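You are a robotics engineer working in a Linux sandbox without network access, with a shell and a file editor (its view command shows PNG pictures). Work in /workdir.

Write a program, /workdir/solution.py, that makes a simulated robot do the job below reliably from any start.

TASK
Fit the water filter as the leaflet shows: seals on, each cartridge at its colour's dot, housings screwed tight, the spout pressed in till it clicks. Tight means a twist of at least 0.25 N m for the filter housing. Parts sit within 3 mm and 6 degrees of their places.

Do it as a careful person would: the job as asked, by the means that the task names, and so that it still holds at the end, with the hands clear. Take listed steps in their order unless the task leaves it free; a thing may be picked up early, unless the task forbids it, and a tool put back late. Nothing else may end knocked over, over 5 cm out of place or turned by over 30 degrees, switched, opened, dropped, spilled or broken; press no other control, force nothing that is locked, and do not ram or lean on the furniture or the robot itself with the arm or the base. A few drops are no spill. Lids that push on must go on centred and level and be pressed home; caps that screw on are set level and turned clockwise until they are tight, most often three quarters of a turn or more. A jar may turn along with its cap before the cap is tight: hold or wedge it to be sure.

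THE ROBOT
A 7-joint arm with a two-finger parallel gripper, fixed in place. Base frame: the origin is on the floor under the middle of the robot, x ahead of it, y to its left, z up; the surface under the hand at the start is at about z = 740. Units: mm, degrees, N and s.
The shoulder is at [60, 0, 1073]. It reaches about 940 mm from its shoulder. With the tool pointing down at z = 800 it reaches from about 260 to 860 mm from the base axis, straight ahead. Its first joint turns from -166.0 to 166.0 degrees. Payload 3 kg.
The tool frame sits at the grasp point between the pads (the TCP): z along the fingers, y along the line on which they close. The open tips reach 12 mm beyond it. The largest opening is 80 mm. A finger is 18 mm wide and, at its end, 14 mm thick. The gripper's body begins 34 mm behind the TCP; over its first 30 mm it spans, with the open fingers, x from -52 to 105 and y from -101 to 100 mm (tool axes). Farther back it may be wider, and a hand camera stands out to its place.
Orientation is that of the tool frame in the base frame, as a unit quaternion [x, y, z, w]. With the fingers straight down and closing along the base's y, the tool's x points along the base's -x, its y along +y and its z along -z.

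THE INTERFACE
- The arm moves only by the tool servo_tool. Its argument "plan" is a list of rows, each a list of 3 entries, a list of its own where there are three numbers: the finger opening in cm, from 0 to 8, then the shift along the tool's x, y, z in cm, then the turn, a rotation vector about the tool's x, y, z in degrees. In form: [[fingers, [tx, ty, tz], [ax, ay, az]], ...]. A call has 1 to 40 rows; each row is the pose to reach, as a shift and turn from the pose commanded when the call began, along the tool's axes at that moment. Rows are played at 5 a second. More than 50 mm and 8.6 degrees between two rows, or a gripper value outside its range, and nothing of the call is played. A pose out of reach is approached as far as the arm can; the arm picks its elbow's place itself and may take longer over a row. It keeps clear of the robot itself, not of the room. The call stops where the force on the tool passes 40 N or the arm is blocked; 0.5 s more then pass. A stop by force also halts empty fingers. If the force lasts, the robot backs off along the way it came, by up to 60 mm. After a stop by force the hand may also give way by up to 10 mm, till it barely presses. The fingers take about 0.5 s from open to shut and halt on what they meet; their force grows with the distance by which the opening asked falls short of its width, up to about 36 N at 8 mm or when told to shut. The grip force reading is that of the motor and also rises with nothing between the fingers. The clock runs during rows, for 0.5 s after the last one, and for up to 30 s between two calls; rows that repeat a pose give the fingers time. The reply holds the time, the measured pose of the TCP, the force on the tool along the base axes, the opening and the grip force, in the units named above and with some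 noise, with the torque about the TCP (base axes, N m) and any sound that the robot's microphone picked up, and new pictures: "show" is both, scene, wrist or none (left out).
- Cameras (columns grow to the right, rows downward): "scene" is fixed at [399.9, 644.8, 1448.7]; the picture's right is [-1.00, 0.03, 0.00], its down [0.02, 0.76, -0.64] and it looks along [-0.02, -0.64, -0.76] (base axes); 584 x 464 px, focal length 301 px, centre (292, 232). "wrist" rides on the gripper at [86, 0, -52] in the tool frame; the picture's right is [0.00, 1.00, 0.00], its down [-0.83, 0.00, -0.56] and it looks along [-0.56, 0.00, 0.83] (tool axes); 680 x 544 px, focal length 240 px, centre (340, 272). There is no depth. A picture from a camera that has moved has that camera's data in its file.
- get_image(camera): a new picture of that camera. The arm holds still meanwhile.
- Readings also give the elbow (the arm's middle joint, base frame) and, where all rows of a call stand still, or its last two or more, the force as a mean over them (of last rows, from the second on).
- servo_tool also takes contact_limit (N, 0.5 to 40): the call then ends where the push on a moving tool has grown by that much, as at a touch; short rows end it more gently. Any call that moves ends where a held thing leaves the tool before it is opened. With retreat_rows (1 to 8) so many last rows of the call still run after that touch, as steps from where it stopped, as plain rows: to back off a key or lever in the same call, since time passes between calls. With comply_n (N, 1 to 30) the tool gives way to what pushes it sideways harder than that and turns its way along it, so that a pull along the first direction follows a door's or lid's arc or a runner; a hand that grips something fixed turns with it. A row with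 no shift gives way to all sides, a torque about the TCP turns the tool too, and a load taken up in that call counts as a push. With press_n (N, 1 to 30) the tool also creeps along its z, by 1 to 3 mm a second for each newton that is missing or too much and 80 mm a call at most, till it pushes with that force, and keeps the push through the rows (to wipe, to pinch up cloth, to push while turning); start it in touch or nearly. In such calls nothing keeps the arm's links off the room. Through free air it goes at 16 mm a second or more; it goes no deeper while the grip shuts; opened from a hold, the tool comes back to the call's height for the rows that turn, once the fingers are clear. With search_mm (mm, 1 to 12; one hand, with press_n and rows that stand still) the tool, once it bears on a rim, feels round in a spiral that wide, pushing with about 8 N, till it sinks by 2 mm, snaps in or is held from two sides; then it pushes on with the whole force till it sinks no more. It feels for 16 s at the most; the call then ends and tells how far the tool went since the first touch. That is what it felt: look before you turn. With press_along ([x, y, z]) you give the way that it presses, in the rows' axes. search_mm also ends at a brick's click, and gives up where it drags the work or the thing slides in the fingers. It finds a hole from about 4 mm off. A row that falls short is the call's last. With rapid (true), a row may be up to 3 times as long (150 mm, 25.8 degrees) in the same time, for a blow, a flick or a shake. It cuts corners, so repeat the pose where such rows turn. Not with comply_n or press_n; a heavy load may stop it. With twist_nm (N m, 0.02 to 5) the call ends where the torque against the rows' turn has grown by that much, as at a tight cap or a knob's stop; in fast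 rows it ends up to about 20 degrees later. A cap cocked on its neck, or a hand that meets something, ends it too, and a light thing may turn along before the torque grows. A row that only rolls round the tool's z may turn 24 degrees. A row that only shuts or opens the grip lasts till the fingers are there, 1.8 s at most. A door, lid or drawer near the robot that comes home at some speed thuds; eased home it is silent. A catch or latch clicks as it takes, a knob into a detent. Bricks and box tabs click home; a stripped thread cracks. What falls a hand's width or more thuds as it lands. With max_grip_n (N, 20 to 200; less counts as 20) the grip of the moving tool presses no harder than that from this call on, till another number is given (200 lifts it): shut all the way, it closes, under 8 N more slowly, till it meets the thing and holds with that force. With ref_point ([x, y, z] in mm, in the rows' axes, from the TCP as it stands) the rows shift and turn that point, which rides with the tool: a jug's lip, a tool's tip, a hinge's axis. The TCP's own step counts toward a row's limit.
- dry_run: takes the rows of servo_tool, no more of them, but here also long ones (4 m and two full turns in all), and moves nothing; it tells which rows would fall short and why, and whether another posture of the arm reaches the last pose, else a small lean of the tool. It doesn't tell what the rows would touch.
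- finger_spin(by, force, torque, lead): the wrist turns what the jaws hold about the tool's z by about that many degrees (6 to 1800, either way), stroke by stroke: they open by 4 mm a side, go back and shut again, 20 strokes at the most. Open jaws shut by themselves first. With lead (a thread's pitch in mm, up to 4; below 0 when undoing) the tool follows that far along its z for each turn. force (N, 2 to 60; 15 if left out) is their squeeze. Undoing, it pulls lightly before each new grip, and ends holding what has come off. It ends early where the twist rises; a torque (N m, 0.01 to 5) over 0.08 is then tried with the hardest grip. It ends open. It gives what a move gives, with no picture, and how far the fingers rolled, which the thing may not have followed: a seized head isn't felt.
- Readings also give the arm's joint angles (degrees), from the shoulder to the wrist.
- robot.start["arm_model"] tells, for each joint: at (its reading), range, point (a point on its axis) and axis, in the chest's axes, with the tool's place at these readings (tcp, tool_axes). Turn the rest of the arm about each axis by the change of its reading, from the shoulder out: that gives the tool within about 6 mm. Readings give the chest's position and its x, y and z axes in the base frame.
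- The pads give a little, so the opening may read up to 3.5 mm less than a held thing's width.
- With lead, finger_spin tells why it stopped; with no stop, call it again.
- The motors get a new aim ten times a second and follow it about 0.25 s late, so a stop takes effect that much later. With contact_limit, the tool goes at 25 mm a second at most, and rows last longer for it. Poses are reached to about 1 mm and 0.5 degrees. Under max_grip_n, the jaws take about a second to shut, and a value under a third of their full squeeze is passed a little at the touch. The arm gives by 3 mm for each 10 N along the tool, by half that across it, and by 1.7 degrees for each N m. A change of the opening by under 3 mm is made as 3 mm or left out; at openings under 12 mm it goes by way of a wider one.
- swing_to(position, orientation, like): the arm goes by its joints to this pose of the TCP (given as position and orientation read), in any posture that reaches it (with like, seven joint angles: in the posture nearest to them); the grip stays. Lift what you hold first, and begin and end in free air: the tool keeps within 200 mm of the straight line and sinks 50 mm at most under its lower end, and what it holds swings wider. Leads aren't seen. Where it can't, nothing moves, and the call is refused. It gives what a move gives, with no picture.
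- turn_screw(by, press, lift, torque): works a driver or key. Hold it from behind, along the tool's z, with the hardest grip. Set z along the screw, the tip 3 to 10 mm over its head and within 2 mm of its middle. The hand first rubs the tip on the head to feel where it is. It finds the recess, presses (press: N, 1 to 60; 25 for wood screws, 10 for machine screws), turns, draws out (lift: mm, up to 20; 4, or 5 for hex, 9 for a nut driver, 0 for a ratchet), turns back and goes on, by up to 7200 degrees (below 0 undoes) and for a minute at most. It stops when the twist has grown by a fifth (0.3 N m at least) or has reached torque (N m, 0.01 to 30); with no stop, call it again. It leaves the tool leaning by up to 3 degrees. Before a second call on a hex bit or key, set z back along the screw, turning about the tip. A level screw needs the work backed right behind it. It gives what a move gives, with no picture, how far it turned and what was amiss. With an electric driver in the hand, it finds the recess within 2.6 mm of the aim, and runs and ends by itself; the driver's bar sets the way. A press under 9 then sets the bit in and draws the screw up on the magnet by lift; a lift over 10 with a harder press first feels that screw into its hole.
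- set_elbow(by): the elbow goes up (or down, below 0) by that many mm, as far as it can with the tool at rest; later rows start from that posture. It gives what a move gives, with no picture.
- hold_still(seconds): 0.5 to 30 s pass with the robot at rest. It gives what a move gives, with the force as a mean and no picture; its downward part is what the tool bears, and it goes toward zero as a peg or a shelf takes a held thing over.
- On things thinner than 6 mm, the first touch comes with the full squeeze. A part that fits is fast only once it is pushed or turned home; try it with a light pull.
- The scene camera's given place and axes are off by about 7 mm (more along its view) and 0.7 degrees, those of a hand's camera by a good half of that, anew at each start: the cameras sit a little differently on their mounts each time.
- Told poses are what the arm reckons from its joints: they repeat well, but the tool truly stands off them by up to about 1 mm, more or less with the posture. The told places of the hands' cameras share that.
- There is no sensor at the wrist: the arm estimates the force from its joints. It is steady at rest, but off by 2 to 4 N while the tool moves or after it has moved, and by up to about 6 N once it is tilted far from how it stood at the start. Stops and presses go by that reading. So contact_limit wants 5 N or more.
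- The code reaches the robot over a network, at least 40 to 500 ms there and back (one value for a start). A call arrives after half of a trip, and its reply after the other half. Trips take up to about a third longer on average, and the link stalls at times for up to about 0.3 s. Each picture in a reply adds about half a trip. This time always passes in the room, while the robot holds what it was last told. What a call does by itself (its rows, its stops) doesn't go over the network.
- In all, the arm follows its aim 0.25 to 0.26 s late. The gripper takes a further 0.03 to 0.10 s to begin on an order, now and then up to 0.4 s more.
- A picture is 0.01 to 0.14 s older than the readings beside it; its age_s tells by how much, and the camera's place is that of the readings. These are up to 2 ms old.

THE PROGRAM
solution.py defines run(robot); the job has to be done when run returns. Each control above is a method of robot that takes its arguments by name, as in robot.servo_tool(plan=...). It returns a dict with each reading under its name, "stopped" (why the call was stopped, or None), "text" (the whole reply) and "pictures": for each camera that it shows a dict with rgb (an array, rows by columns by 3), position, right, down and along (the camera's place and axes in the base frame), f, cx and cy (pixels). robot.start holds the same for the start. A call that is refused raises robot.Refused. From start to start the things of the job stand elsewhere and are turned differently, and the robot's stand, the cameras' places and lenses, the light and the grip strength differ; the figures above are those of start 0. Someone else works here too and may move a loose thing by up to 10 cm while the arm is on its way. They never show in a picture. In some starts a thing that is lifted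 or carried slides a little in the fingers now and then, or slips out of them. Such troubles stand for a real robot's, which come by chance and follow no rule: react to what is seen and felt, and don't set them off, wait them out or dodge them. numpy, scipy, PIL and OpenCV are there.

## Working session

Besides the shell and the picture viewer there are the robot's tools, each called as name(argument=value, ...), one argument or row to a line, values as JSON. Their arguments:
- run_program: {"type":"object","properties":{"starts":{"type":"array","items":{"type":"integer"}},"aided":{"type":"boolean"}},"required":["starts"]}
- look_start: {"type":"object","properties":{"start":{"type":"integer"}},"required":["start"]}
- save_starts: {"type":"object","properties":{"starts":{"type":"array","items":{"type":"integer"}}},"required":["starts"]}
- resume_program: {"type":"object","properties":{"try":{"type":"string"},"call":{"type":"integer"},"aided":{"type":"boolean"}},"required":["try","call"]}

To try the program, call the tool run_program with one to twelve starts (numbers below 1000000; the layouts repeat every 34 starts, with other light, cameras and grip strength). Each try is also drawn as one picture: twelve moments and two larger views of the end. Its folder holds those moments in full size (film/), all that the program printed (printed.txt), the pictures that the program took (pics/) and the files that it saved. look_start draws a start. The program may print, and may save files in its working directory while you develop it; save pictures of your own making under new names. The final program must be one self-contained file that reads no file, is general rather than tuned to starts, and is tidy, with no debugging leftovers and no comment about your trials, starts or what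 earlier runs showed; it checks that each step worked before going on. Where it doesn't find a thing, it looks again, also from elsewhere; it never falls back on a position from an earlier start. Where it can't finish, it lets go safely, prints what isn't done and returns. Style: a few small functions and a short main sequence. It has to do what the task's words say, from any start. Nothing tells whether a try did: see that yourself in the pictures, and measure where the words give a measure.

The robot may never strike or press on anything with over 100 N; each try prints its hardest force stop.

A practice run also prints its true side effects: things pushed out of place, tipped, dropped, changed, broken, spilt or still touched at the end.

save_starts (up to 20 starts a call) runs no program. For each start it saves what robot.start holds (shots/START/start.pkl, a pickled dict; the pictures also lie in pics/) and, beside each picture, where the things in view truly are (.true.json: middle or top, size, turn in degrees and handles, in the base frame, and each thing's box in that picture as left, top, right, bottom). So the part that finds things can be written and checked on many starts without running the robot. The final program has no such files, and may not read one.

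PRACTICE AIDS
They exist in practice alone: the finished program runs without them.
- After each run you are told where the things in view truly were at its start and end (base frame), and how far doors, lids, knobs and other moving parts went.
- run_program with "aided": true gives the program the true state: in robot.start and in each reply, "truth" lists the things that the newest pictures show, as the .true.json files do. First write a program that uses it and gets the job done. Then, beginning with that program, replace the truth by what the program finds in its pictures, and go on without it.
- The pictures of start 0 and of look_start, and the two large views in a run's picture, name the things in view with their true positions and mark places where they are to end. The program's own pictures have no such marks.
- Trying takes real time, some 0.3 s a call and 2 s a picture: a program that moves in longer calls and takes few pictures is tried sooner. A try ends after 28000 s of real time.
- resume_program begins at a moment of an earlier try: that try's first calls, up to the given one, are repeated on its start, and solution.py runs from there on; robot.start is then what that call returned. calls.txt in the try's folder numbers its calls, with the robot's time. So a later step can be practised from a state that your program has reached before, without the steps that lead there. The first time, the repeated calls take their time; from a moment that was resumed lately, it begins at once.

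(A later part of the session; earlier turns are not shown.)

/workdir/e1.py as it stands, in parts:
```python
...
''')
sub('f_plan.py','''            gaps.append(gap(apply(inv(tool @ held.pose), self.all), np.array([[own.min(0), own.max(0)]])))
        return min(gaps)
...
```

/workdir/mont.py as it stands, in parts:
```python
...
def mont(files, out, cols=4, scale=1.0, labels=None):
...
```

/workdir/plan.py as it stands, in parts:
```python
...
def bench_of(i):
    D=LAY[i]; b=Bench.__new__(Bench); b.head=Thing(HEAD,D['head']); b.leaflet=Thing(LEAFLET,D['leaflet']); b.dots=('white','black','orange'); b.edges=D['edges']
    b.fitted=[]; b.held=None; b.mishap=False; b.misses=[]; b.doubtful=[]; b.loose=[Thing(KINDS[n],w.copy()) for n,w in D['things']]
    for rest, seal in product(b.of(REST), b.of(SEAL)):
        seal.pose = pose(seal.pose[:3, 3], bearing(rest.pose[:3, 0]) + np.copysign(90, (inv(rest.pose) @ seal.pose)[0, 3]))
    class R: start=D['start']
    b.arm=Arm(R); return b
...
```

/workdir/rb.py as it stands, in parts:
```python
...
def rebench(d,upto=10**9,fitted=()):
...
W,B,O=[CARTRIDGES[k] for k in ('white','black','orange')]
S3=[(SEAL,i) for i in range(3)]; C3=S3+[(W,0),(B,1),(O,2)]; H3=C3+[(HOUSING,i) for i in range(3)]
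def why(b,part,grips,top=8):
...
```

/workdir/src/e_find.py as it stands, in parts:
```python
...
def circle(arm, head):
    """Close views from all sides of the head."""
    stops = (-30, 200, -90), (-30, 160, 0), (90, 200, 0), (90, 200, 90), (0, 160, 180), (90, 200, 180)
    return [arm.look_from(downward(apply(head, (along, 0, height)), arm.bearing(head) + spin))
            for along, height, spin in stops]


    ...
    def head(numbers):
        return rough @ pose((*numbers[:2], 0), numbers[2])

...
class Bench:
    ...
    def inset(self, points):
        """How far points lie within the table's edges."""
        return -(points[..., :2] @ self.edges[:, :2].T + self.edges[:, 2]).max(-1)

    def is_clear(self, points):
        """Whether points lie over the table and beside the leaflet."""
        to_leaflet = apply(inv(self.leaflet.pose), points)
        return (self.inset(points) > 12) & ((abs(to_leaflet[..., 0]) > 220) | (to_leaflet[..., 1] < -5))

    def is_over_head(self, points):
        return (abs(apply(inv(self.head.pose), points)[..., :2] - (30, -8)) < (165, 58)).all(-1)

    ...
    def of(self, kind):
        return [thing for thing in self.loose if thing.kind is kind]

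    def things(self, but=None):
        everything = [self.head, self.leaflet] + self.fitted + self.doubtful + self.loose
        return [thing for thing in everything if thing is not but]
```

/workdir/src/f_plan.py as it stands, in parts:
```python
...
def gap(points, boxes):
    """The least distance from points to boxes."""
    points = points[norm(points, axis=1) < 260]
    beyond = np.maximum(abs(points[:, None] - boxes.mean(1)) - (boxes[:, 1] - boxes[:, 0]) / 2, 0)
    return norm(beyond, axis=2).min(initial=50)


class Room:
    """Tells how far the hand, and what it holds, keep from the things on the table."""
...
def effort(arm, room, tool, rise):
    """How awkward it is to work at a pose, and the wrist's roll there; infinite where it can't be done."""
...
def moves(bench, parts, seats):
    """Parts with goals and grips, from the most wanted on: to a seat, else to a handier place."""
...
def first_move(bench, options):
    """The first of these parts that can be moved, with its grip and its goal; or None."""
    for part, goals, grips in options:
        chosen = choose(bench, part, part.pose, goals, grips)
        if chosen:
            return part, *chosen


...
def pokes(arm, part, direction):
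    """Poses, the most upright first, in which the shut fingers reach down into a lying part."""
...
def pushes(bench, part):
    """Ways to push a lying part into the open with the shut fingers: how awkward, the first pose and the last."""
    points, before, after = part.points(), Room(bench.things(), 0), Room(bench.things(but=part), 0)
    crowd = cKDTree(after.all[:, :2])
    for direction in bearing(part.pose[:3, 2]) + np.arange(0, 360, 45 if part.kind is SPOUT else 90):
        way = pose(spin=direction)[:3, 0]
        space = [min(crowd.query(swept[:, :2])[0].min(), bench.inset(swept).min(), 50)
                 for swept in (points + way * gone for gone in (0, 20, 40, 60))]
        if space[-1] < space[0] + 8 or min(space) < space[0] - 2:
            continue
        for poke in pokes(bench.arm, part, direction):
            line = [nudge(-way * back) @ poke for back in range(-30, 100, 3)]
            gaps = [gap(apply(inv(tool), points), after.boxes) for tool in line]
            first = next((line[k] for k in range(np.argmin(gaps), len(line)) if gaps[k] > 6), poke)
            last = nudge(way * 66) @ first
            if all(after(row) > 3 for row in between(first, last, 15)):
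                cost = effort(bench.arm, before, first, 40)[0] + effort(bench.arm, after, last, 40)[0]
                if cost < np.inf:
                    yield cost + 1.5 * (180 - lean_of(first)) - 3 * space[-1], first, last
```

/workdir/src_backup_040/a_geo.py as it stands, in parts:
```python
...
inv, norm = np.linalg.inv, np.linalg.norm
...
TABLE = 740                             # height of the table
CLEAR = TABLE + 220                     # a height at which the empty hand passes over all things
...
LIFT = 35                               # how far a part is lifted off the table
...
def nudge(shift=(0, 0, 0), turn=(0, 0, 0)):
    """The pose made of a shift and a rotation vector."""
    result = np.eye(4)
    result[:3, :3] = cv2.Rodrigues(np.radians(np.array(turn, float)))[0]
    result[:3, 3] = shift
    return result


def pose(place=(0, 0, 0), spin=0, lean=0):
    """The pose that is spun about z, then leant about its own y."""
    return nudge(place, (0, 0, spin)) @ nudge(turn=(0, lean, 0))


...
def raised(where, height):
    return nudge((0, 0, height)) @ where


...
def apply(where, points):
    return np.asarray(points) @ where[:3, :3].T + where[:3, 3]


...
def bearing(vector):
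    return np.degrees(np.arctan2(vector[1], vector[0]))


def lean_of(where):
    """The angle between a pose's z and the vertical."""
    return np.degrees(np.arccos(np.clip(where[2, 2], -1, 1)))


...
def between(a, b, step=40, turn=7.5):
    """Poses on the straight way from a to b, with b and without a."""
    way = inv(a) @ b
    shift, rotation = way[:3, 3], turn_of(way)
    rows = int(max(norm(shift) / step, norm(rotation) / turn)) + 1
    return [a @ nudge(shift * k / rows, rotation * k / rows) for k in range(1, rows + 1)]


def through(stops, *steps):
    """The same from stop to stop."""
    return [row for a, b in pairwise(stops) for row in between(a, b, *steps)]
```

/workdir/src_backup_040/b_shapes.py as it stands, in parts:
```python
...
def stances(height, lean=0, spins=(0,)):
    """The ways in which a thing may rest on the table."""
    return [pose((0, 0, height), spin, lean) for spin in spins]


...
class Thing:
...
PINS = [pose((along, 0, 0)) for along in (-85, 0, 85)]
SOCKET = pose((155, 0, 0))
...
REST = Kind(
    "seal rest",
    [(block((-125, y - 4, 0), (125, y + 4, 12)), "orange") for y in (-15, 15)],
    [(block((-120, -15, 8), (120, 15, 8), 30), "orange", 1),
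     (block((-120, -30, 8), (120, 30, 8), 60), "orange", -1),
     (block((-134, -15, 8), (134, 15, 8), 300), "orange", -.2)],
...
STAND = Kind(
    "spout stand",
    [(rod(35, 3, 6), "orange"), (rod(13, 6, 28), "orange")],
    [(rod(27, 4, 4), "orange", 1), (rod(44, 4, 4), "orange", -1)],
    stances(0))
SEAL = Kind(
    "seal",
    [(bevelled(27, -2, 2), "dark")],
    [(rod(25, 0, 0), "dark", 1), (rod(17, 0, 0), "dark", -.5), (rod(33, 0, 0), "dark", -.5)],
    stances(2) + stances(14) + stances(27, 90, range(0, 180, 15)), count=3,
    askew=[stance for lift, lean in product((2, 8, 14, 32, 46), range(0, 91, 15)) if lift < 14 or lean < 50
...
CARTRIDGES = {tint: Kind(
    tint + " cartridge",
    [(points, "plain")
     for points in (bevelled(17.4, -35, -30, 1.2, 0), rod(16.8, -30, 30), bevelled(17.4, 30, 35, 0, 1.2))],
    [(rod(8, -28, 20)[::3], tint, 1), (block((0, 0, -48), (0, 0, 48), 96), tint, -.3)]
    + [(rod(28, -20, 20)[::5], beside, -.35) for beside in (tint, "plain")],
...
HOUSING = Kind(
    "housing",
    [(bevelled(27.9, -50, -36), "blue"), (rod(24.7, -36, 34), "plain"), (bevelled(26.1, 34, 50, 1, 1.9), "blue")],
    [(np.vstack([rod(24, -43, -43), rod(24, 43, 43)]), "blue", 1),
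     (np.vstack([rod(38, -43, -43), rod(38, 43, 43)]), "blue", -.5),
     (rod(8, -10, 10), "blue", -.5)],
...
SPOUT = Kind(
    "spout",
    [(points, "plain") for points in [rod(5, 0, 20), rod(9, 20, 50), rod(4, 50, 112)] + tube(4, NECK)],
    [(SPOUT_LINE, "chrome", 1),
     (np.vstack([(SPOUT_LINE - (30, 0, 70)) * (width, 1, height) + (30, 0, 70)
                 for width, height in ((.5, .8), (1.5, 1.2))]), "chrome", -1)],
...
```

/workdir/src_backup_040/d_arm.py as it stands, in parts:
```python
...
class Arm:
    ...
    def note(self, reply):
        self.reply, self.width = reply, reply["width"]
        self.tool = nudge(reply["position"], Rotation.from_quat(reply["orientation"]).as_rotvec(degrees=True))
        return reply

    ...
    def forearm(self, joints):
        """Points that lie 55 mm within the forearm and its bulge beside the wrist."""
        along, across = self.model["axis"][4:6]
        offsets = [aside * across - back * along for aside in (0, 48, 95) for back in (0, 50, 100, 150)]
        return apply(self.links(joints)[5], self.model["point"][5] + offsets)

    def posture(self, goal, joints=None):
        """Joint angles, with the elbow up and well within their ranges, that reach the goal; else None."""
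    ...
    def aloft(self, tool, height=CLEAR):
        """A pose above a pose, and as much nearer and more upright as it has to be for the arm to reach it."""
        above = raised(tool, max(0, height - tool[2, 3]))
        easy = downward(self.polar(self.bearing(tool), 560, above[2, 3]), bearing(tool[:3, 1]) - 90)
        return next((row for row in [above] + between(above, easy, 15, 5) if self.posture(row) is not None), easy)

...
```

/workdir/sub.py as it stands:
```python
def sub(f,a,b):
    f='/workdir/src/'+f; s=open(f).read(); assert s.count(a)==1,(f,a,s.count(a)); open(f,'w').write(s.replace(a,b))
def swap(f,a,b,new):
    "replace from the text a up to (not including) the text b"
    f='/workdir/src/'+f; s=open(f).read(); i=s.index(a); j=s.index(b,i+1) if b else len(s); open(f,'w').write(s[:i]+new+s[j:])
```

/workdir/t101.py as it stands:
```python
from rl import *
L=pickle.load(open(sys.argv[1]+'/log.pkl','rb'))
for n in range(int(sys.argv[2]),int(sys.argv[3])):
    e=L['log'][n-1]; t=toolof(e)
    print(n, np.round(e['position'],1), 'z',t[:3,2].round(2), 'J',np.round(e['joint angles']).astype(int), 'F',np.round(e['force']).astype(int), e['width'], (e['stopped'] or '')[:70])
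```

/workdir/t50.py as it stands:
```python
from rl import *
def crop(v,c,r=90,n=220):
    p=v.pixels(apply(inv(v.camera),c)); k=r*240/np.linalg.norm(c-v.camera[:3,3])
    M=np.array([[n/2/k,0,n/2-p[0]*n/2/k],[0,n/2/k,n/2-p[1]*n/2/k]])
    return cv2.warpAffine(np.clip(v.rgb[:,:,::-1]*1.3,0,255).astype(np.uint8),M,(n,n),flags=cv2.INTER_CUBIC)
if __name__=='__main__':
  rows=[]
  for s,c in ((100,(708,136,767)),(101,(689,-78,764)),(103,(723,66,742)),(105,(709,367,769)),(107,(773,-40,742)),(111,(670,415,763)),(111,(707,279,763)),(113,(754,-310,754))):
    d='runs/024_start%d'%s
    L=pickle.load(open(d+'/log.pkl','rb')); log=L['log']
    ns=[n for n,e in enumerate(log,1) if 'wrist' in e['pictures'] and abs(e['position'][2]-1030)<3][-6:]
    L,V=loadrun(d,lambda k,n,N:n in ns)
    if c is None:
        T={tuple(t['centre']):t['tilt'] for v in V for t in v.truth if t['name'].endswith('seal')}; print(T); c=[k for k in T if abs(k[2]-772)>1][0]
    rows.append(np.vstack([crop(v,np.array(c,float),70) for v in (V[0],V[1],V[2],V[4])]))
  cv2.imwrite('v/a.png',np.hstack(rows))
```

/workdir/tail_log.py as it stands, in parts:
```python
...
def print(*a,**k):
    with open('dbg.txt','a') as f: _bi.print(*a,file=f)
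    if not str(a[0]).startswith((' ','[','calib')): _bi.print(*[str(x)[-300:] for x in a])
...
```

```bash
cd /workdir; export OMP_NUM_THREADS=1 OPENBLAS_NUM_THREADS=1; python - <<'E'
import cv2,numpy as np
ims=[cv2.imread(f'runs/041_start{s}/film.png')[600:] for s in (319,323,353)]
cv2.imwrite('m.png',np.vstack(ims))
E
grep -B4 -A4 -m1 'A try failed' runs/041_start319/dbg.txt | cut -c1-330; for s in 332 337 353 317; do echo == $s; grep -B6 'A try failed: the.* not home\|slid far\|no free way' runs/041_start$s/dbg.txt | cut -c1-200; done; cat rb.py
```

```text
   support 0.87
   take orange cartridge [530.33 583.72 775.  ] moved [0.51 0.43 0.  ] 
   carry [(47, '99 100 101 113 198 198 198 197 196 195'), (31, '96 101 105 122 137 140 142 143 131 118 117 141 141 141')]
   #247 servo_tool [575.7 455.3 865.8] 14.7 stopped in row 11: the held thing left the tool; the commanded pose is now the measured on 
A try failed: stopped in row 11: the held thing left the tool; the commanded pose is now the measured one
   spout in spout stand 0.86 0.0 
   spout in filter head 0.21 0.95 
   loose [('sea', -95, 106, 0, 0), ('spo', 148, 110, 0, 0), ('hou', 338, 40, 50, 0), ('hou', 30, -200, 50, 0), ('hou', 498, -37, 50, 0), ('ora', -167, -4, 18, 90), ('spo', 148, 110, 7, 1)]
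[288] orange cartridge
== 332
   take white cartridge [521.83 715.76 775.  ] moved [0.56 1.02 0.  ] 
   carry [(11, '108 110 101 105 120 136 139'), (16, '99 106 113 107 113 107 113 116 140 140')]
   held [-0.05 -0.34  0.8 ] [ 0.08 -0.23  0.1 ] 0.68 0.7 
   #327 servo_tool [636.3 425.  846. ] 34.2 stopped in row 10: the force on the tool changed by as much as was asked; the commanded po 
   lowered [ 0.23  0.38 -0.61] [-1.2, 1.4, 2.1] 
   inspect white cartridge [0.49 0.62 2.72] 1.0 0.6 
A try failed: the white cartridge is not home
== 337
   take black cartridge [ 927.97 -158.15  775.  ] moved [ 0.4  -0.49  0.  ] 
   carry [(33, '135 136 198 198 197 195'), (43, '132 137 189 192 192 190 140 124 120 144 156')]
   held [0.04 0.31 0.68] [ 0.11 -0.02  0.13] 0.72 0.75 
   #309 servo_tool [ 691.6 -209.7  845.4] 33.9 stopped in row 10: the force on the tool changed by as much as was asked; the commanded po 
   lowered [ 0.28  0.45 -0.47] [1.5, 0.8, 2.5] 
   inspect black cartridge [ 0.52 -0.2   3.9 ] 0.5 0.63 
A try failed: the black cartridge is not home
== 353
   inspect orange cartridge [-0.16 -0.   -1.12] 0.1 0.23 
   choose ora 106 44/0/93 45/0/115
   support 0.95
   take orange cartridge [602.77 489.78 757.3 ] moved [-1.01  1.37  0.  ] 
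   carry [(12, '84 102 89 81 80 86 99 102'), (27, '84 104 93 86 85 88 95 106 120 120 96')]
   #305 servo_tool [471.5 490.3 835.1] 18.9 stopped in row 1: the held thing left the tool; the commanded pose is now the measured one 
A try failed: the orange cartridge has slid far in the fingers
== 317
   spout in filter head 0.21 0.95 
   loose [('sea', -37, 108, 0, 0), ('spo', 153, 113, 0, 0), ('spo', 154, 86, 12, 93)]
[381] spout
   choose spo 104 38/0/226 55/1/91
   support 0.61
   take spout [ 641.65 -382.5   751.6 ] moved [-1.78 -2.45  0.  ] 
A try failed: there is no free way for the part
"""dev: rebuild the bench as it was at the last re-survey before a call"""
from t50 import *
import builtins
def rebench(d,upto=10**9,fitted=()):
    L=pickle.load(open(d+'/log.pkl','rb')); log=L['log']
    pics=[n for n,e in enumerate(log,1) if 'wrist' in e['pictures']]
    sw=[n for n in pics if log[n-2]['call']=='swing_to' and abs(log[n-1]['position'][2]-1030)<4]
    groups=[sw[k:k+6] for k in range(len(sw)-5) if sw[k+5]-sw[k]<=11]
    first=groups[0]; last=[g for g in groups if g[-1]<=upto][-1]
    after=[n for n in pics if n>last[-1]][:8]
    L,V=loadrun(d,lambda k,n,N:n in first+last+after); V={v.n:v for v in V}
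    class R: start=L['start']
    b=Bench.__new__(Bench); b.arm=Arm(R); b.arm.mount=L['state']['mount']; b.head=Thing(HEAD,L['state']['head'])
    wide=[V[n] for n in first]; b.edges=table_edges(wide,b.head.pose)
    b.leaflet=Thing(LEAFLET,next(search(wide,LEAFLET,b.head.pose@nudge((0,240,0)),160))[1])
    pins=[b.head.pose@p for p in PINS]
    b.fitted=[Thing(k,raised(pins[i],{SEAL:32,HOUSING:85}.get(k,81))) for k,i in fitted]
    b.loose,b.held,b.origin,b.misses,b.doubtful,b.mishap=[],None,None,[],[],True
    b.wide=[V[n] for n in last]; b.close=[V[n] for n in after[:6]]; rest=[V[n] for n in after[6:]]
    look_into.__globals__['look_down']=lambda arm,spot: rest.pop(0) if rest else b.close[-1]
    b.arm.note(log[after[-1]-1]); b.update(b.wide,b.close); b.log=log
    return b
W,B,O=[CARTRIDGES[k] for k in ('white','black','orange')]
S3=[(SEAL,i) for i in range(3)]; C3=S3+[(W,0),(B,1),(O,2)]; H3=C3+[(HOUSING,i) for i in range(3)]
def why(b,part,grips,top=8):
    arm,kind=b.arm,part.kind; others=[t for t in b.things() if t is not part]; room=Room(others,kind.opening); out=[]
    for g in grips:
        tool=part.pose@g
        if not is_handy(kind,part.pose,g): continue
        look=backed(tool,BACK); cl=[room(t) for t in (tool,backed(tool,25),backed(tool,50),look,raised(look,60),raised(tool,kind.rise/2))]
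        out.append((min(cl),np.round(cl).astype(int).tolist(),g[:3,3].round().tolist(),round(180-lean_of(tool)),round(bearing(tool[:3,1])-90-arm.bearing(tool))%360,[arm.posture(t) is not None for t in (tool,look,raised(tool,kind.rise))]))
    for o in sorted(out,key=lambda o:-o[0]-100*all(o[-1]))[:top]: builtins.print(o[1:])
```

View /workdir/m.png

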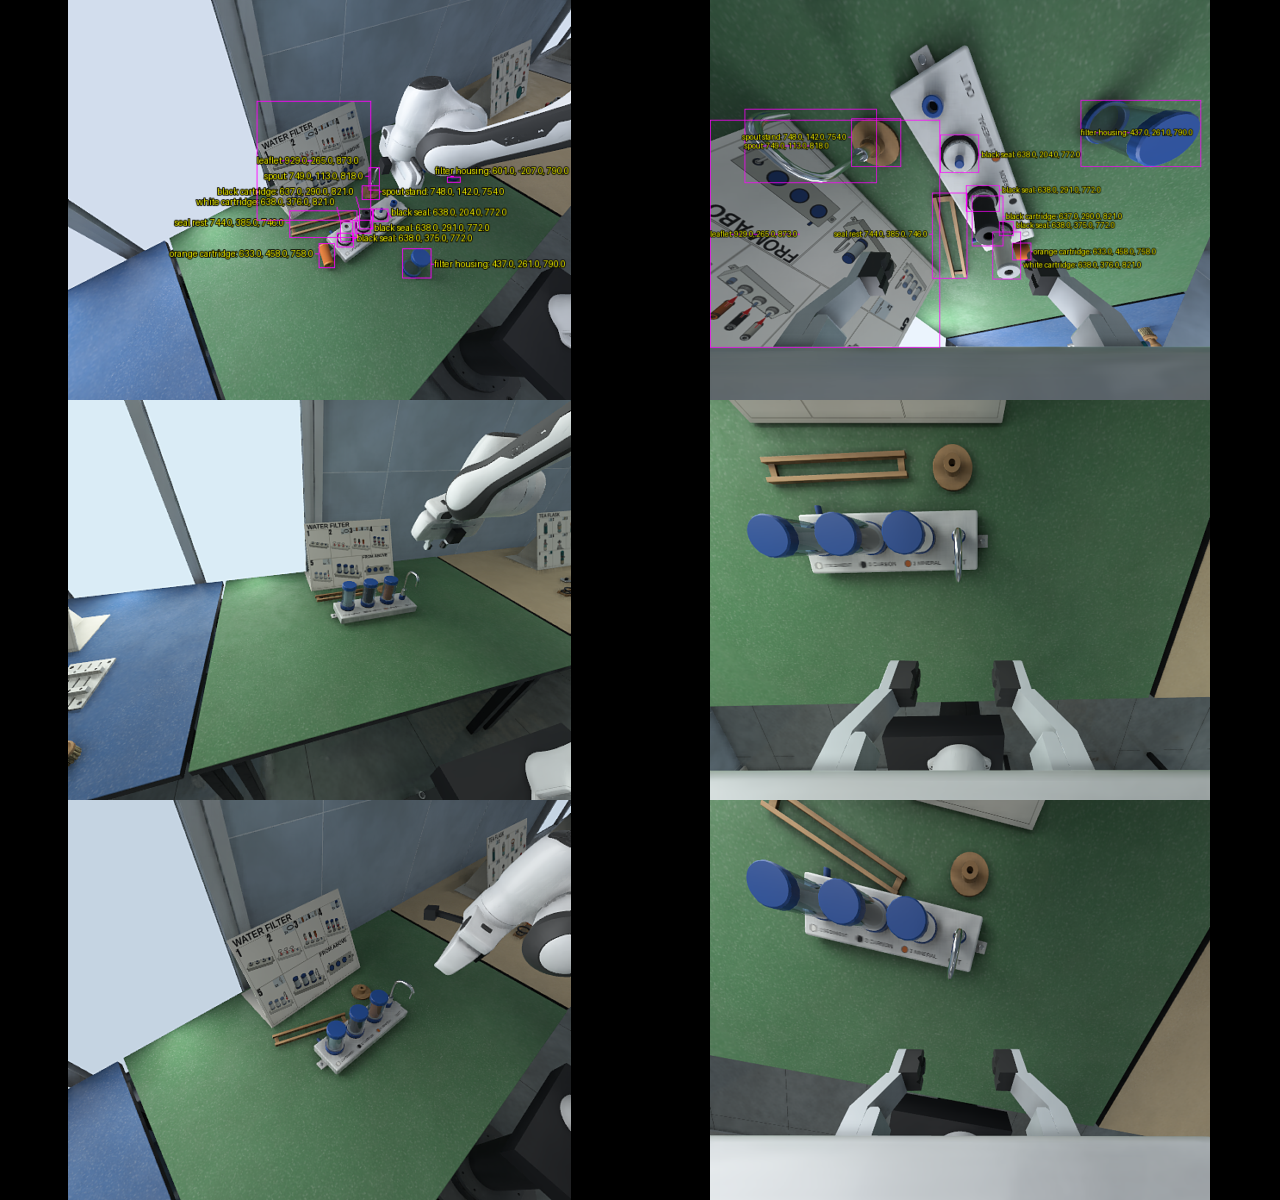

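```bash
cd /workdir; export OMP_NUM_THREADS=1 OPENBLAS_NUM_THREADS=1; cat > t103.py <<'E'
from rb import *
b=rebench('runs/041_start319',300,S3+[(W,0),(B,1)])
pickle.dump(dict(head=b.head.pose,leaflet=b.leaflet.pose,edges=b.edges,loose=[(t.kind.name,t.pose) for t in b.loose]),open('b319.pkl','wb'))
part=b.of(O)[0]; print(inv(b.head.pose)@part.pose, b.arm.shoulder)
why(b,part,O.grips)
bench=b
points, before, after = part.points(), Room(bench.things(), 0), Room(bench.things(but=part), 0)
crowd = cKDTree(after.all[:, :2])
for direction in bearing(part.pose[:3, 2]) + np.arange(0, 360, 45):
    way = pose(spin=direction)[:3, 0]
    space = [min(crowd.query(swept[:, :2])[0].min(), bench.inset(swept).min(), 50) for swept in (points + way * gone for gone in (0, 20, 40, 60))]
    print(round(direction-bearing(b.head.pose[:3,0]))%360,np.round(space))
    n=0;m=0;res=[]
    for poke in pokes(bench.arm, part, direction):
        n+=1
        line = [nudge(-way * back) @ poke for back in range(-30, 100, 3)]
        gaps = [gap(apply(inv(tool), points), after.boxes) for tool in line]
        first = next((line[k] for k in range(np.argmin(gaps), len(line)) if gaps[k] > 6), poke)
        last = nudge(way * 66) @ first
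        if all(after(row) > 3 for row in between(first, last, 15)):
            m+=1; res.append((effort(bench.arm, before, first, 40)[0], effort(bench.arm, after, last, 40)[0]))
    print('  ',n,m,sorted(res,key=sum)[:3])
E
timeout 550 python t103.py
```

```text
   spout in spout stand 0.86 0.0 
   spout in filter head 0.21 0.95 
   loose [('sea', -95, 106, 0, 0), ('spo', 148, 110, 0, 0), ('hou', 338, 40, 50, 0), ('hou', 30, -200, 50, 0), ('hou', 498, -37, 50, 0), ('ora', -167, -4, 18, 90), ('spo', 148, 110, 7, 1)]
[[   0.     -0.94    0.34 -167.03]
 [   0.      0.34    0.94   -4.14]
 [  -1.      0.      0.     17.5 ]
 [   0.      0.      0.      1.  ]] [60.  0.  0.]
([0, 0, 0, 0, 28, 0], [0.0, 0.0, 25.0], 0, 303, [True, True, True])
([0, 0, 0, 0, 28, 0], [0.0, 0.0, 25.0], 0, 123, [True, True, True])
([0, 3, 8, 14, 47, 2], [0.0, 0.0, -25.0], 0, 300, [True, True, True])
([0, 6, 25, 48, 50, 2], [0.0, 0.0, -25.0], 20, 300, [True, True, True])
([0, 7, 23, 47, 50, 2], [0.0, 0.0, -25.0], 45, 120, [True, True, True])
([0, 6, 25, 49, 50, 2], [0.0, 0.0, -25.0], 20, 120, [True, True, True])
([0, 3, 8, 14, 47, 2], [0.0, 0.0, -25.0], 0, 120, [True, True, True])
([0, 0, 4, 23, 32, 0], [0.0, 0.0, 25.0], 52, 303, [False, False, False])
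70 [10.  4.  4.  3.]
   126 11 [(np.float64(33.2767103897213), np.float64(49.50480598657578)), (np.float64(49.477356339450466), np.float64(48.65132570366313)), (np.float64(49.477453100120094), np.float64(48.65132570366313))]
115 [10. 19. 30. 30.]
   126 8 [(np.float64(46.88860850220965), np.float64(38.14786430961)), (np.float64(46.88860850220962), np.float64(77.41652590876976)), (np.float64(131.50906789025373), np.float64(71.199162697974))]
160 [10. 29. 48. 50.]
   126 8 [(inf, inf), (inf, inf), (inf, inf)]
205 [10. 28. 46. 50.]
   126 9 [(inf, inf), (inf, inf), (inf, inf)]
250 [10. 17. 24. 31.]
   126 13 [(inf, np.float64(42.02996549502825)), (inf, np.float64(0.0)), (inf, np.float64(11.071794825359007))]
295 [10.  2.  0.  1.]
   126 8 [(np.float64(51.531679983331514), np.float64(48.65132570366313)), (np.float64(159.32156490042155), np.float64(99.81974453118886)), (inf, np.float64(75.85595561679315))]
340 [10.  0.  0.  0.]
   126 2 [(np.float64(41.089211800556996), np.float64(63.505362093516624)), (inf, np.float64(42.62424872454835))]
25 [10.  1.  0.  0.]
   126 5 [(np.float64(36.36609046257617), np.float64(47.891391019401325)), (np.float64(93.85961035061044), np.float64(123.91121152081143)), (inf, np.float64(116.44268887959848))]
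```

```bash
cd /workdir; export OMP_NUM_THREADS=1 OPENBLAS_NUM_THREADS=1; grep -B12 -A22 'no free way' runs/041_start317/dbg.txt | cut -c1-200; python t101.py runs/041_start317 381 410 | cut -c1-150; cat plan2.py | head -40
```

```text
   choose spo 7 1/0/76 0/0/346
   spout in spout stand 0.84 0.0 
   take spout [ 663.3  -398.28  747.  ] moved [-0.03  0.03  0.  ] 
   #341 servo_tool [ 652.3 -408.   910.5] 0.0 stopped in row 1: the held thing left the tool; the commanded pose is now the measured one 
A try failed: stopped in row 1: the held thing left the tool; the commanded pose is now the measured one
   spout in spout stand 0.31 0.73 
   spout in filter head 0.21 0.95 
   loose [('sea', -37, 108, 0, 0), ('spo', 153, 113, 0, 0), ('spo', 154, 86, 12, 93)]
[381] spout
   choose spo 104 38/0/226 55/1/91
   support 0.61
   take spout [ 641.65 -382.5   751.6 ] moved [-1.78 -2.45  0.  ] 
A try failed: there is no free way for the part
   #399 servo_tool [ 546.1 -392.6  755.5] 8.0 stopped in row 11: the force on the tool changed by as much as was asked; the commanded po 
   spout in spout stand 0.3 0.78 
   spout in filter head 0.22 0.95 
   loose [('sea', -37, 108, 0, 0), ('spo', 153, 113, 0, 0), ('spo', 154, 86, 12, 93)]
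[438] spout
   choose spo 99 38/0/227 55/1/94
   support 0.63
   take spout [ 641.56 -382.65  751.6 ] moved [-1.65 -2.37  0.  ] 
   carry [(48, '174 186 199 200 213 214 214 215 215 203 191 167 179 178 177 164 163 150'), (44, '180 178 177 177 176 175 175 175 174 174 162 175 175 175 176 177 177 178 180 180 156')]
   #458 servo_tool [ 661.1 -407.2  862.6] 8.0 stopped in row 2: the force on the tool changed by as much as was asked; the commanded pos 
   lowered [ 0.3   0.09 20.18] [0.1, 1.9, -0.7] 
   #464 servo_tool [ 659.8 -408.3  849. ] 8.0 stopped in row 6: the force on the tool changed by as much as was asked; the commanded pos 
   lowered [0.02 0.72 6.58] [0.4, 1.1, -0.9] 
   spout in spout stand 0.52 0.02 
   spout in filter head 0.22 0.95 
   loose [('sea', -37, 108, 0, 0), ('spo', 153, 112, 0, 0), ('spo', 153, 112, 7, 1)]
   choose spo 12 1/0/6 0/0/166
   spout in spout stand 0.5 0.0 
   take spout [ 663.02 -398.23  747.  ] moved [-0.07 -0.05  0.  ] 
   carry [(30, '189 190 191 192 181 182 183 291 291 290 290 289 288 214 212'), (43, '186 190 195 187 190 288 289 290 290 289 203 188 184 179 174 186 210')]
   #522 servo_tool [ 573.5 -311.6  898.4] 9.0 stopped in row 10: the force on the tool changed by as much as was asked; the commanded po 
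   lowered [-0.07  0.58 -0.4 ] [1.8, 1.2, 1.8] 
381 [ 526.  -286.2  964.2] z [ 0.26 -0.16 -0.95] J [ -33    3    2  139   -1   21 -179] F [ 1  0 -1] 80.0 
382 [ 503.2 -398.1  960. ] z [ 0.61  0.08 -0.79] J [-47  11   2 127  62  33  76] F [ 0  2 -2] 80.0 
383 [ 503.1 -397.6  814.4] z [ 0.61  0.08 -0.79] J [-51  30   8 121  82  26  52] F [ 1  2 -1] 80.0 
384 [ 503.1 -397.6  814.5] z [ 0.61  0.08 -0.79] J [-51  30   8 121  82  26  52] F [ 1  2 -1] 80.0 
385 [ 518.9 -394.7  791.6] z [ 0.61  0.06 -0.79] J [-50  34   9 118  85  23  51] F [ 0  2 -2] 24.4 
386 [ 520.3 -395.4  791.4] z [ 0.61  0.07 -0.79] J [-50  34   9 118  85  24  51] F [ 1  1 -1] 24.4 
387 [ 518.9 -395.3  790.5] z [ 0.61  0.06 -0.79] J [-50  34   9 118  85  23  50] F [ 1  0 -1] 24.4 
388 [ 518.9 -394.4  791.6] z [ 0.61  0.06 -0.79] J [-50  34   9 118  86  23  50] F [ 1  0 -2] 24.4 
389 [ 546.3 -392.8  755.6] z [ 0.61  0.06 -0.79] J [-49  42  10 111  88  21  49] F [ 0  0 -2] 24.4 
390 [ 547.5 -392.4  755.8] z [ 0.61  0.06 -0.79] J [-49  42  10 111  88  21  49] F [-1  0 -1] 24.4 
391 [ 547.5 -391.3  755.8] z [ 0.61  0.06 -0.79] J [-49  42  10 111  88  21  49] F [ 0  0 -1] 24.4 
392 [ 546.3 -392.8  755.6] z [ 0.61  0.06 -0.79] J [-49  42  10 111  88  21  49] F [ 1  1 -2] 24.4 
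393 [ 546.2 -392.8  755.6] z [ 0.61  0.06 -0.79] J [-49  42  10 111  88  21  49] F [ 1  1 -2] 8.0 
394 [ 546.2 -392.8  755.6] z [ 0.61  0.06 -0.79] J [-49  42  10 111  88  21  49] F [ 1  1 -2] 8.0 
395 [ 546.1 -392.4  790.2] z [ 0.61  0.07 -0.79] J [-48  36   9 114  84  22  54] F [-1  0 -3] 8.0 
396 [ 545.9 -392.6  789.9] z [ 0.61  0.07 -0.79] J [-48  37   9 114  84  22  54] F [ 0  0 -3] 8.0 
397 [ 545.9 -392.6  789.9] z [ 0.61  0.07 -0.79] J [-48  37   9 114  84  22  54] F [ 0  0 -3] 8.0 
398 [ 545.3 -393.   810.5] z [ 0.61  0.07 -0.79] J [-48  34   8 116  82  23  57] F [ 1  2 -2] 8.0 
399 [ 546.1 -392.6  755.5] z [ 0.61  0.06 -0.79] J [-48  42   9 111  88  22  49] F [ 1  0 -1] 8.0 stopped in row 11: the force on the tool changed by 
400 [ 546.2 -392.6  755.5] z [ 0.61  0.06 -0.79] J [-48  42   9 111  88  22  49] F [ 1  0 -1] 26.0 
401 [ 500.2 -397.5  813.8] z [ 0.62  0.06 -0.79] J [-51  30   7 122  84  26  52] F [ 1  1 -2] 26.0 
402 [ 499.6 -397.4  960.3] z [ 0.61  0.07 -0.79] J [-47  11   2 128  64  32  76] F [ 1  0 -3] 79.8 
403 [ 728.1  210.9 1029.8] z [ 0.29  0.09 -0.95] J [  15   20    2  103   -1   39 -179] F [ 0  0 -1] 79.8 
404 [ 728.1  211.  1029.9] z [ 0.29  0.09 -0.95] J [  15   20    2  103   -1   39 -179] F [ 0  1 -1] 79.8 
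405 [ 748.  -128.  1030.5] z [ 0.3  -0.06 -0.95] J [ -11   20    0  103    0   39 -180] F [ 0  0 -1] 79.8 
406 [ 748.6 -126.7 1030.2] z [ 0.3  -0.06 -0.95] J [ -11   20    0  103    0   39 -180] F [1 0 0] 79.8 
407 [ 558.5 -491.2 1029.9] z [ 0.22 -0.21 -0.95] J [ -44   20    0  103    0   39 -180] F [ 0  1 -1] 79.8 
408 [ 559.3 -490.7 1030. ] z [ 0.22 -0.22 -0.95] J [ -44   20    0  103    0   39 -180] F [ 0  2 -1] 79.8 
409 [ 395.5 -329.5 1030.5] z [-0. -0. -1.] J [-45 -10   1 137   0  54   0] F [1 0 0] 79.8 
"""dev: dry planning of the carries"""
from plan import *
def dry2(i):
    b=bench_of(i); arm=b.arm; f=io.StringIO(); out=[]
    def put(t): arm.tool=t; j=arm.posture(t); arm.reply=dict(arm.reply,**{'joint angles':j}) if j is not None else arm.reply
    def take_(bench,part,grip):
        bench.loose.remove(part); bench.held=Thing(part.kind,inv(grip)); arm.width=sum(part.kind.widths)/2; put(part.pose@grip); r0=norm((arm.tool[:3,3]-arm.shoulder)[:2]); put(raised(([arm.tool]+(drawing_in(bench) if part.kind in CANS else []))[-1],35)); r1=norm((arm.tool[:3,3]-arm.shoulder)[:2])
        if r0>780 and part.kind in CANS: out.append('far %s %d -> %d'%(part.kind.name[:3],r0,r1))
        return True
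    def lower_(bench,goal):
        t=time.process_time(); carry(bench,raised(goal,bench.held.kind.rise if bench.is_over_head(goal[:3,3]) else LIFT)@inv(bench.held.pose)); out.append('%s %.0fs %s'%(bench.held.kind.name[:3],time.process_time()-t,f.getvalue().splitlines()[-1][9:]))
    def push_(bench,parts):
        ways=[(w,part) for part in parts if not is_upright(part.pose) for w in pushes(bench,part)]
        if ways:
            (c,a,z),part=min(ways,key=lambda w:w[0][0]); part.pose=nudge((z-a)[:3,3]*60/66)@part.pose; out.append('PUSH')
        return bool(ways)
    def move_(*goals):
        room=Room(b.things(),arm.width); rows=through([arm.tool,*goals],5,2); cl=min(room(r,b.held) for r in rows)
        J=[arm.posture(r) for r in rows[::3]]; J=[j for j in J if j is not None]
        out.append('   @%d/%d'%(np.argmin([room(r,b.held) for r in rows]),len(rows))+' len %d clear %d jump %d unreach %d'%(sum(distance(a,c) for a,c in pairwise(rows)),cl,np.abs(np.diff(J,axis=0)).max(),len(rows[::3])-len(J))); put(goals[-1])
    arm.move=move_
    bring.__globals__.update(take=take_,lower=lower_,release=lambda *a:0,push_clear=push_)
    with contextlib.redirect_stdout(f):
      for k,st in enumerate(steps(b)):
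        todo=[(kk,s) for p,kk,s in st]; n=0
        while todo and n<5:
            n+=1; kind,seat=todo.pop(0)
            goals=[seat] if kind is SPOUT else spun(raised(seat,{SEAL:17,HOUSING:6}.get(kind,0)))
            try:
                if k==1 and n==1: bring(b,HOUSING)
                bring(b,kind,goals); b.fitted.append(Thing(kind,seat))
            except Trouble as t: out.append('!!'+str(t)); todo.append((kind,seat))
    return '== %d\n'%i+'\n'.join(out)
if __name__=='__main__':
    from multiprocessing import Pool
    with Pool(2) as p:
        for o in p.imap(dry2,[int(a) for a in sys.argv[1:]] or range(34)): print(o,flush=True)
```

```bash
cd /workdir; export OMP_NUM_THREADS=1 OPENBLAS_NUM_THREADS=1; cat > t104.py <<'E'
from rb import *
b=rebench('runs/041_start317',385,H3)
arm=b.arm; part=b.of(SPOUT)[0]
p,grip,goal=first_move(b,moves(b,[part],[b.head.pose @ SOCKET @ pose((0, 0, 30), -90)]))
b.loose.remove(part); b.held=Thing(SPOUT,inv(grip)); arm.note(b.log[394])
g=raised(goal,LIFT)@grip
room=Room(b.things(),arm.width)
for height in range(TABLE, CLEAR + 100, 30):
    start, first = (arm.aloft(stop, height) for stop in (arm.tool, g))
    arc = arm.arc(start, first)
    rows = [start] + through([*arc], 15, 5) if arc else []
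    if not rows: print(height,'no arc',arm.posture(start, np.array(arm.reply["joint angles"])),arm.posture(start),arm.posture(first)); continue
    print(height,round(min(room(row,b.held) for row in rows[1:])),np.argmin([room(row,b.held) for row in rows[1:]]),len(rows),min(round(cdist(arm.forearm(j), room.all).min()) for j in map(arm.posture, rows[::2]) if j is not None), min(r[2,3] for r in rows).round())
E
timeout 550 python t104.py
```

```text
   spout in spout stand 0.31 0.73 
   spout in filter head 0.21 0.95 
   loose [('sea', -37, 108, 0, 0), ('spo', 153, 113, 0, 0), ('spo', 154, 86, 12, 93)]
   choose spo 104 38/0/226 55/1/91
740 no arc None None [ -50.97   56.58    7.32   67.32   47.56   79.36 -122.  ]
770 no arc None None [ -50.97   56.58    7.32   67.32   47.56   79.36 -122.  ]
800 no arc None None [ -50.97   56.58    7.32   67.32   47.56   79.36 -122.  ]
830 no arc None None [ -50.97   56.58    7.32   67.32   47.56   79.36 -122.  ]
860 no arc None None [ -50.97   56.58    7.32   67.32   47.56   79.36 -122.  ]
890 no arc None None [ -50.94   55.27    7.15   67.76   47.69   79.98 -121.41]
920 no arc None None [ -50.86   52.48    6.78   68.38   47.94   81.53 -119.91]
950 no arc None None [ -50.8    50.      6.44   68.47   48.14   83.23 -118.24]
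980 no arc None None [ -50.97   47.85    6.49   68.07   48.07   84.95 -116.34]
1010 no arc None None [ -50.94   46.01    6.22   67.1    48.24   86.92 -114.35]
1040 no arc None None [ -50.93   44.53    5.99   65.57   48.4    89.02 -112.19]
```

```bash
cd /workdir; export OMP_NUM_THREADS=1 OPENBLAS_NUM_THREADS=1; cat > mc.py <<'E'
"""dev: fallen cans beside the head: is there a way?"""
from plan import *
W,B,O=[CARTRIDGES[k] for k in ('white','black','orange')]
def case(seed):
    r=np.random.default_rng(seed); b=bench_of(int(r.integers(34))); pins=[b.head.pose@p for p in PINS]
    b.fitted=[Thing(SEAL,raised(p,32)) for p in pins]; b.loose=[t for t in b.loose if t.kind in (REST,STAND,SPOUT)]
    n=int(r.integers(3)); hous=r.random()<.4
    b.fitted+=[Thing(k,raised(p,81)) for k,p in list(zip((W,B,O),pins))[:3 if hous else n]]
    if hous: b.fitted+=[Thing(HOUSING,raised(p,85)) for p in pins[:n]]
    kind=HOUSING if hous else (W,B,O)[n]; tree=cKDTree(np.vstack([t.points() for t in b.things()]))
    while 1:
        w=b.head.pose@pose((r.uniform(-220,280),r.uniform(-130,110),0),r.uniform(0,360))@kind.stances[1]; t=Thing(kind,w)
        if 4<tree.query(t.points())[0].min()<22 and not b.is_over_head(t.points()).any() and b.is_clear(t.points()).all() and cKDTree(tree.data[:,:2]).query(t.points()[:,:2])[0].min()>3: break
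    b.loose.append(t); return b,t,n
def run1(seed):
    b,t,n=case(seed); t0=time.time(); rel=inv(b.head.pose)@t.pose; out=[]
    with contextlib.redirect_stdout(io.StringIO()):
        for _ in range(4):
            if first_move(b,moves(b,[t],[])): out.append('grip'); break
            ways=list(pushes(b,t))
            if not ways: out.append('NONE'); break
            c,a,z=min(ways,key=lambda w:w[0]); d=(z-a)[:3,3]; t.pose=nudge(d*60/66)@t.pose; out.append('push%d'%((bearing(d)-bearing(t.pose[:3,2])+.5)%180))
        else: out.append('LOOP')
    return '%d %s n%d (%d,%d) %d: %s %.0fs'%(seed,t.kind.name[:3],n,*rel[:2,3],bearing(rel[:3,2])%180,' '.join(out),time.time()-t0)
if __name__=='__main__':
    from multiprocessing import Pool
    ids=range(int(sys.argv[1]),int(sys.argv[2])) if len(sys.argv)==3 else [int(a) for a in sys.argv[1:]]
    with Pool(2) as p:
        for o in p.imap(run1,ids): print(o,flush=True)
E
timeout 570 python mc.py 0 100 > mc0.txt; wc -l mc0.txt; grep -c push mc0.txt; grep 'NONE\|LOOP' mc0.txt
```

```text
100 mc0.txt
11
7 bla n1 (231,6) 52: NONE 10s
8 whi n0 (-166,-15) 86: NONE 7s
13 ora n2 (-157,15) 88: NONE 9s
30 whi n0 (231,21) 63: push0 NONE 19s
42 ora n2 (226,56) 70: NONE 8s
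47 ora n2 (-177,76) 159: NONE 12s
58 whi n0 (222,-21) 74: push0 NONE 21s
59 bla n1 (-168,94) 153: NONE 11s
63 bla n1 (-181,57) 137: NONE 10s
76 ora n2 (232,-45) 63: push0 NONE 22s
82 ora n2 (-167,-10) 93: NONE 6s
89 bla n1 (230,56) 57: NONE 8s
95 bla n1 (246,60) 98: NONE 11s
```

```bash
cd /workdir; export OMP_NUM_THREADS=1 OPENBLAS_NUM_THREADS=1; python - <<'E'
from sub import *
sub('f_plan.py','''    for direction in bearing(part.pose[:3, 2]) + np.arange(0, 360, 45 if part.kind is SPOUT else 90):
        way = pose(spin=direction)[:3, 0]
''','''    for side in range(0, 360, 45):
        direction = bearing(part.pose[:3, 2]) + side
        way = pose(spin=direction)[:3, 0]
''')
sub('f_plan.py','''                    yield cost + 1.5 * (180 - lean_of(first)) - 3 * space[-1], first, last
''','''                    yield cost + 1.5 * (180 - lean_of(first)) - 3 * space[-1] + side % 90, first, last
''')
E
timeout 570 python mc.py $(grep 'NONE\|LOOP' mc0.txt | cut -d' ' -f1)
```

```text
7 bla n1 (231,6) 52: push45 grip 23s
8 whi n0 (-166,-15) 86: NONE 10s
13 ora n2 (-157,15) 88: NONE 12s
30 whi n0 (231,21) 63: push0 NONE 30s
42 ora n2 (226,56) 70: NONE 13s
47 ora n2 (-177,76) 159: NONE 15s
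58 whi n0 (222,-21) 74: push0 NONE 34s
59 bla n1 (-168,94) 153: NONE 13s
63 bla n1 (-181,57) 137: push45 grip 21s
76 ora n2 (232,-45) 63: push0 push135 grip 41s
82 ora n2 (-167,-10) 93: NONE 9s
89 bla n1 (230,56) 57: NONE 14s
95 bla n1 (246,60) 98: NONE 15s
```

```bash
cd /workdir; export OMP_NUM_THREADS=1 OPENBLAS_NUM_THREADS=1; cat > t105.py <<'E'
from mc import *
def dbg(seed):
    bench,part,n=case(seed); H=bench.head.pose; out=['== %d radius %d'%(seed,norm((part.pose[:3,3]-bench.arm.shoulder)[:2]))]
    points, before, after = part.points(), Room(bench.things(), 0), Room(bench.things(but=part), 0)
    crowd = cKDTree(after.all[:, :2])
    im=np.full((330,400,3),255,np.uint8); px=lambda P:np.round((apply(inv(H),P)[:,:2]*(1,-1)+(270,300))*.65).astype(int)
    for P,c in ((after.all,(120,120,120)),(points,(0,0,255))):
        for x,y in px(P): cv2.circle(im,(int(x),int(y)),1,c,-1)
    a,b_=px(np.array([part.pose[:3,3],bench.arm.shoulder])); cv2.line(im,tuple(map(int,a)),tuple(map(int,b_)),(0,180,0),1)
    for side in range(0,360,45):
        direction=bearing(part.pose[:3, 2])+side
        way = pose(spin=direction)[:3, 0]
        space = [min(crowd.query(swept[:, :2])[0].min(), bench.inset(swept).min(), 50) for swept in (points + way * gone for gone in (0, 20, 40, 60))]
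        if space[-1] < space[0] + 8 or min(space) < space[0] - 2: out.append(' (%d %s)'%(round(direction-bearing(H[:3,0]))%360,np.round(space).astype(int))); continue
        n=0;res=[]
        for poke in pokes(bench.arm, part, direction):
            n+=1
            line = [nudge(-way * back) @ poke for back in range(-30, 100, 3)]
            gaps = [gap(apply(inv(tool), points), after.boxes) for tool in line]
            first = next((line[k] for k in range(np.argmin(gaps), len(line)) if gaps[k] > 6), poke)
            last = nudge(way * 66) @ first
            if all(after(row) > 3 for row in between(first, last, 15)):
                res.append((effort(bench.arm, before, first, 40)[0], effort(bench.arm, after, last, 40)[0]))
        out.append('\n   %d %s pokes %d free %d first %d last %d\n'%(round(direction-bearing(H[:3,0]))%360,np.round(space).astype(int),n,len(res),sum(r[0]<1e9 for r in res),sum(r[1]<1e9 for r in res)))
    return ''.join(o for o in out if o[:2]!=' (').replace('\n\n','\n'),im
if __name__=='__main__':
    from multiprocessing import Pool
    ids=[int(a) for a in sys.argv[1:]]
    with Pool(2) as p: R=p.map(dbg,ids)
    for o,_ in R: print(o.rstrip())
    mont([im for _,im in R],'m.png',4,labels=ids)
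E
timeout 570 python t105.py 8 13 30 42 47 58 59 82 89 95
```

```text
== 8 radius 666
   222 [18 33 48 50] pokes 151 free 21 first 0 last 19
== 13 radius 706
   179 [11 31 50 50] pokes 131 free 11 first 0 last 11
   224 [11 25 39 50] pokes 131 free 11 first 0 last 11
== 30 radius 601
   288 [12 18 25 31] pokes 162 free 16 first 0 last 10
   333 [12 30 48 50] pokes 162 free 16 first 0 last 16
   18 [12 31 50 50] pokes 162 free 9 first 0 last 9
   63 [12 21 21 22] pokes 162 free 17 first 4 last 17
== 42 radius 636
   295 [10 18 27 35] pokes 146 free 5 first 0 last 5
   340 [10 22 39 50] pokes 146 free 6 first 0 last 6
   25 [10  9 24 38] pokes 146 free 1 first 0 last 1
== 47 radius 804
   160 [ 5  3 17 35] pokes 69 free 0 first 0 last 0
   205 [ 5 17 32 49] pokes 69 free 2 first 0 last 2
   250 [ 5 21 23 30] pokes 69 free 1 first 0 last 1
== 58 radius 612
   74 [ 8 13 18 24] pokes 165 free 41 first 35 last 40
   299 [ 8 19 33 48] pokes 165 free 24 first 0 last 20
   344 [ 8 27 46 50] pokes 165 free 16 first 0 last 15
   29 [ 8 25 42 50] pokes 165 free 16 first 0 last 13
== 59 radius 843
   153 [ 8  7 11 29] pokes 27 free 0 first 0 last 0
   198 [ 8 22 35 50] pokes 27 free 0 first 0 last 0
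   243 [ 8 23 23 28] pokes 27 free 1 first 0 last 1
== 82 radius 670
   229 [19 33 47 50] pokes 149 free 15 first 0 last 13
== 89 radius 635
   283 [ 9 14 18 22] pokes 148 free 6 first 0 last 5
   328 [ 9 26 43 50] pokes 148 free 10 first 0 last 9
   13 [ 9 28 44 50] pokes 148 free 7 first 0 last 7
== 95 radius 688
   279 [ 5 22 37 44] pokes 150 free 3 first 0 last 3
   324 [ 5 19 34 50] pokes 150 free 6 first 0 last 4
   9 [ 5  5 18 36] pokes 150 free 4 first 0 last 1
```

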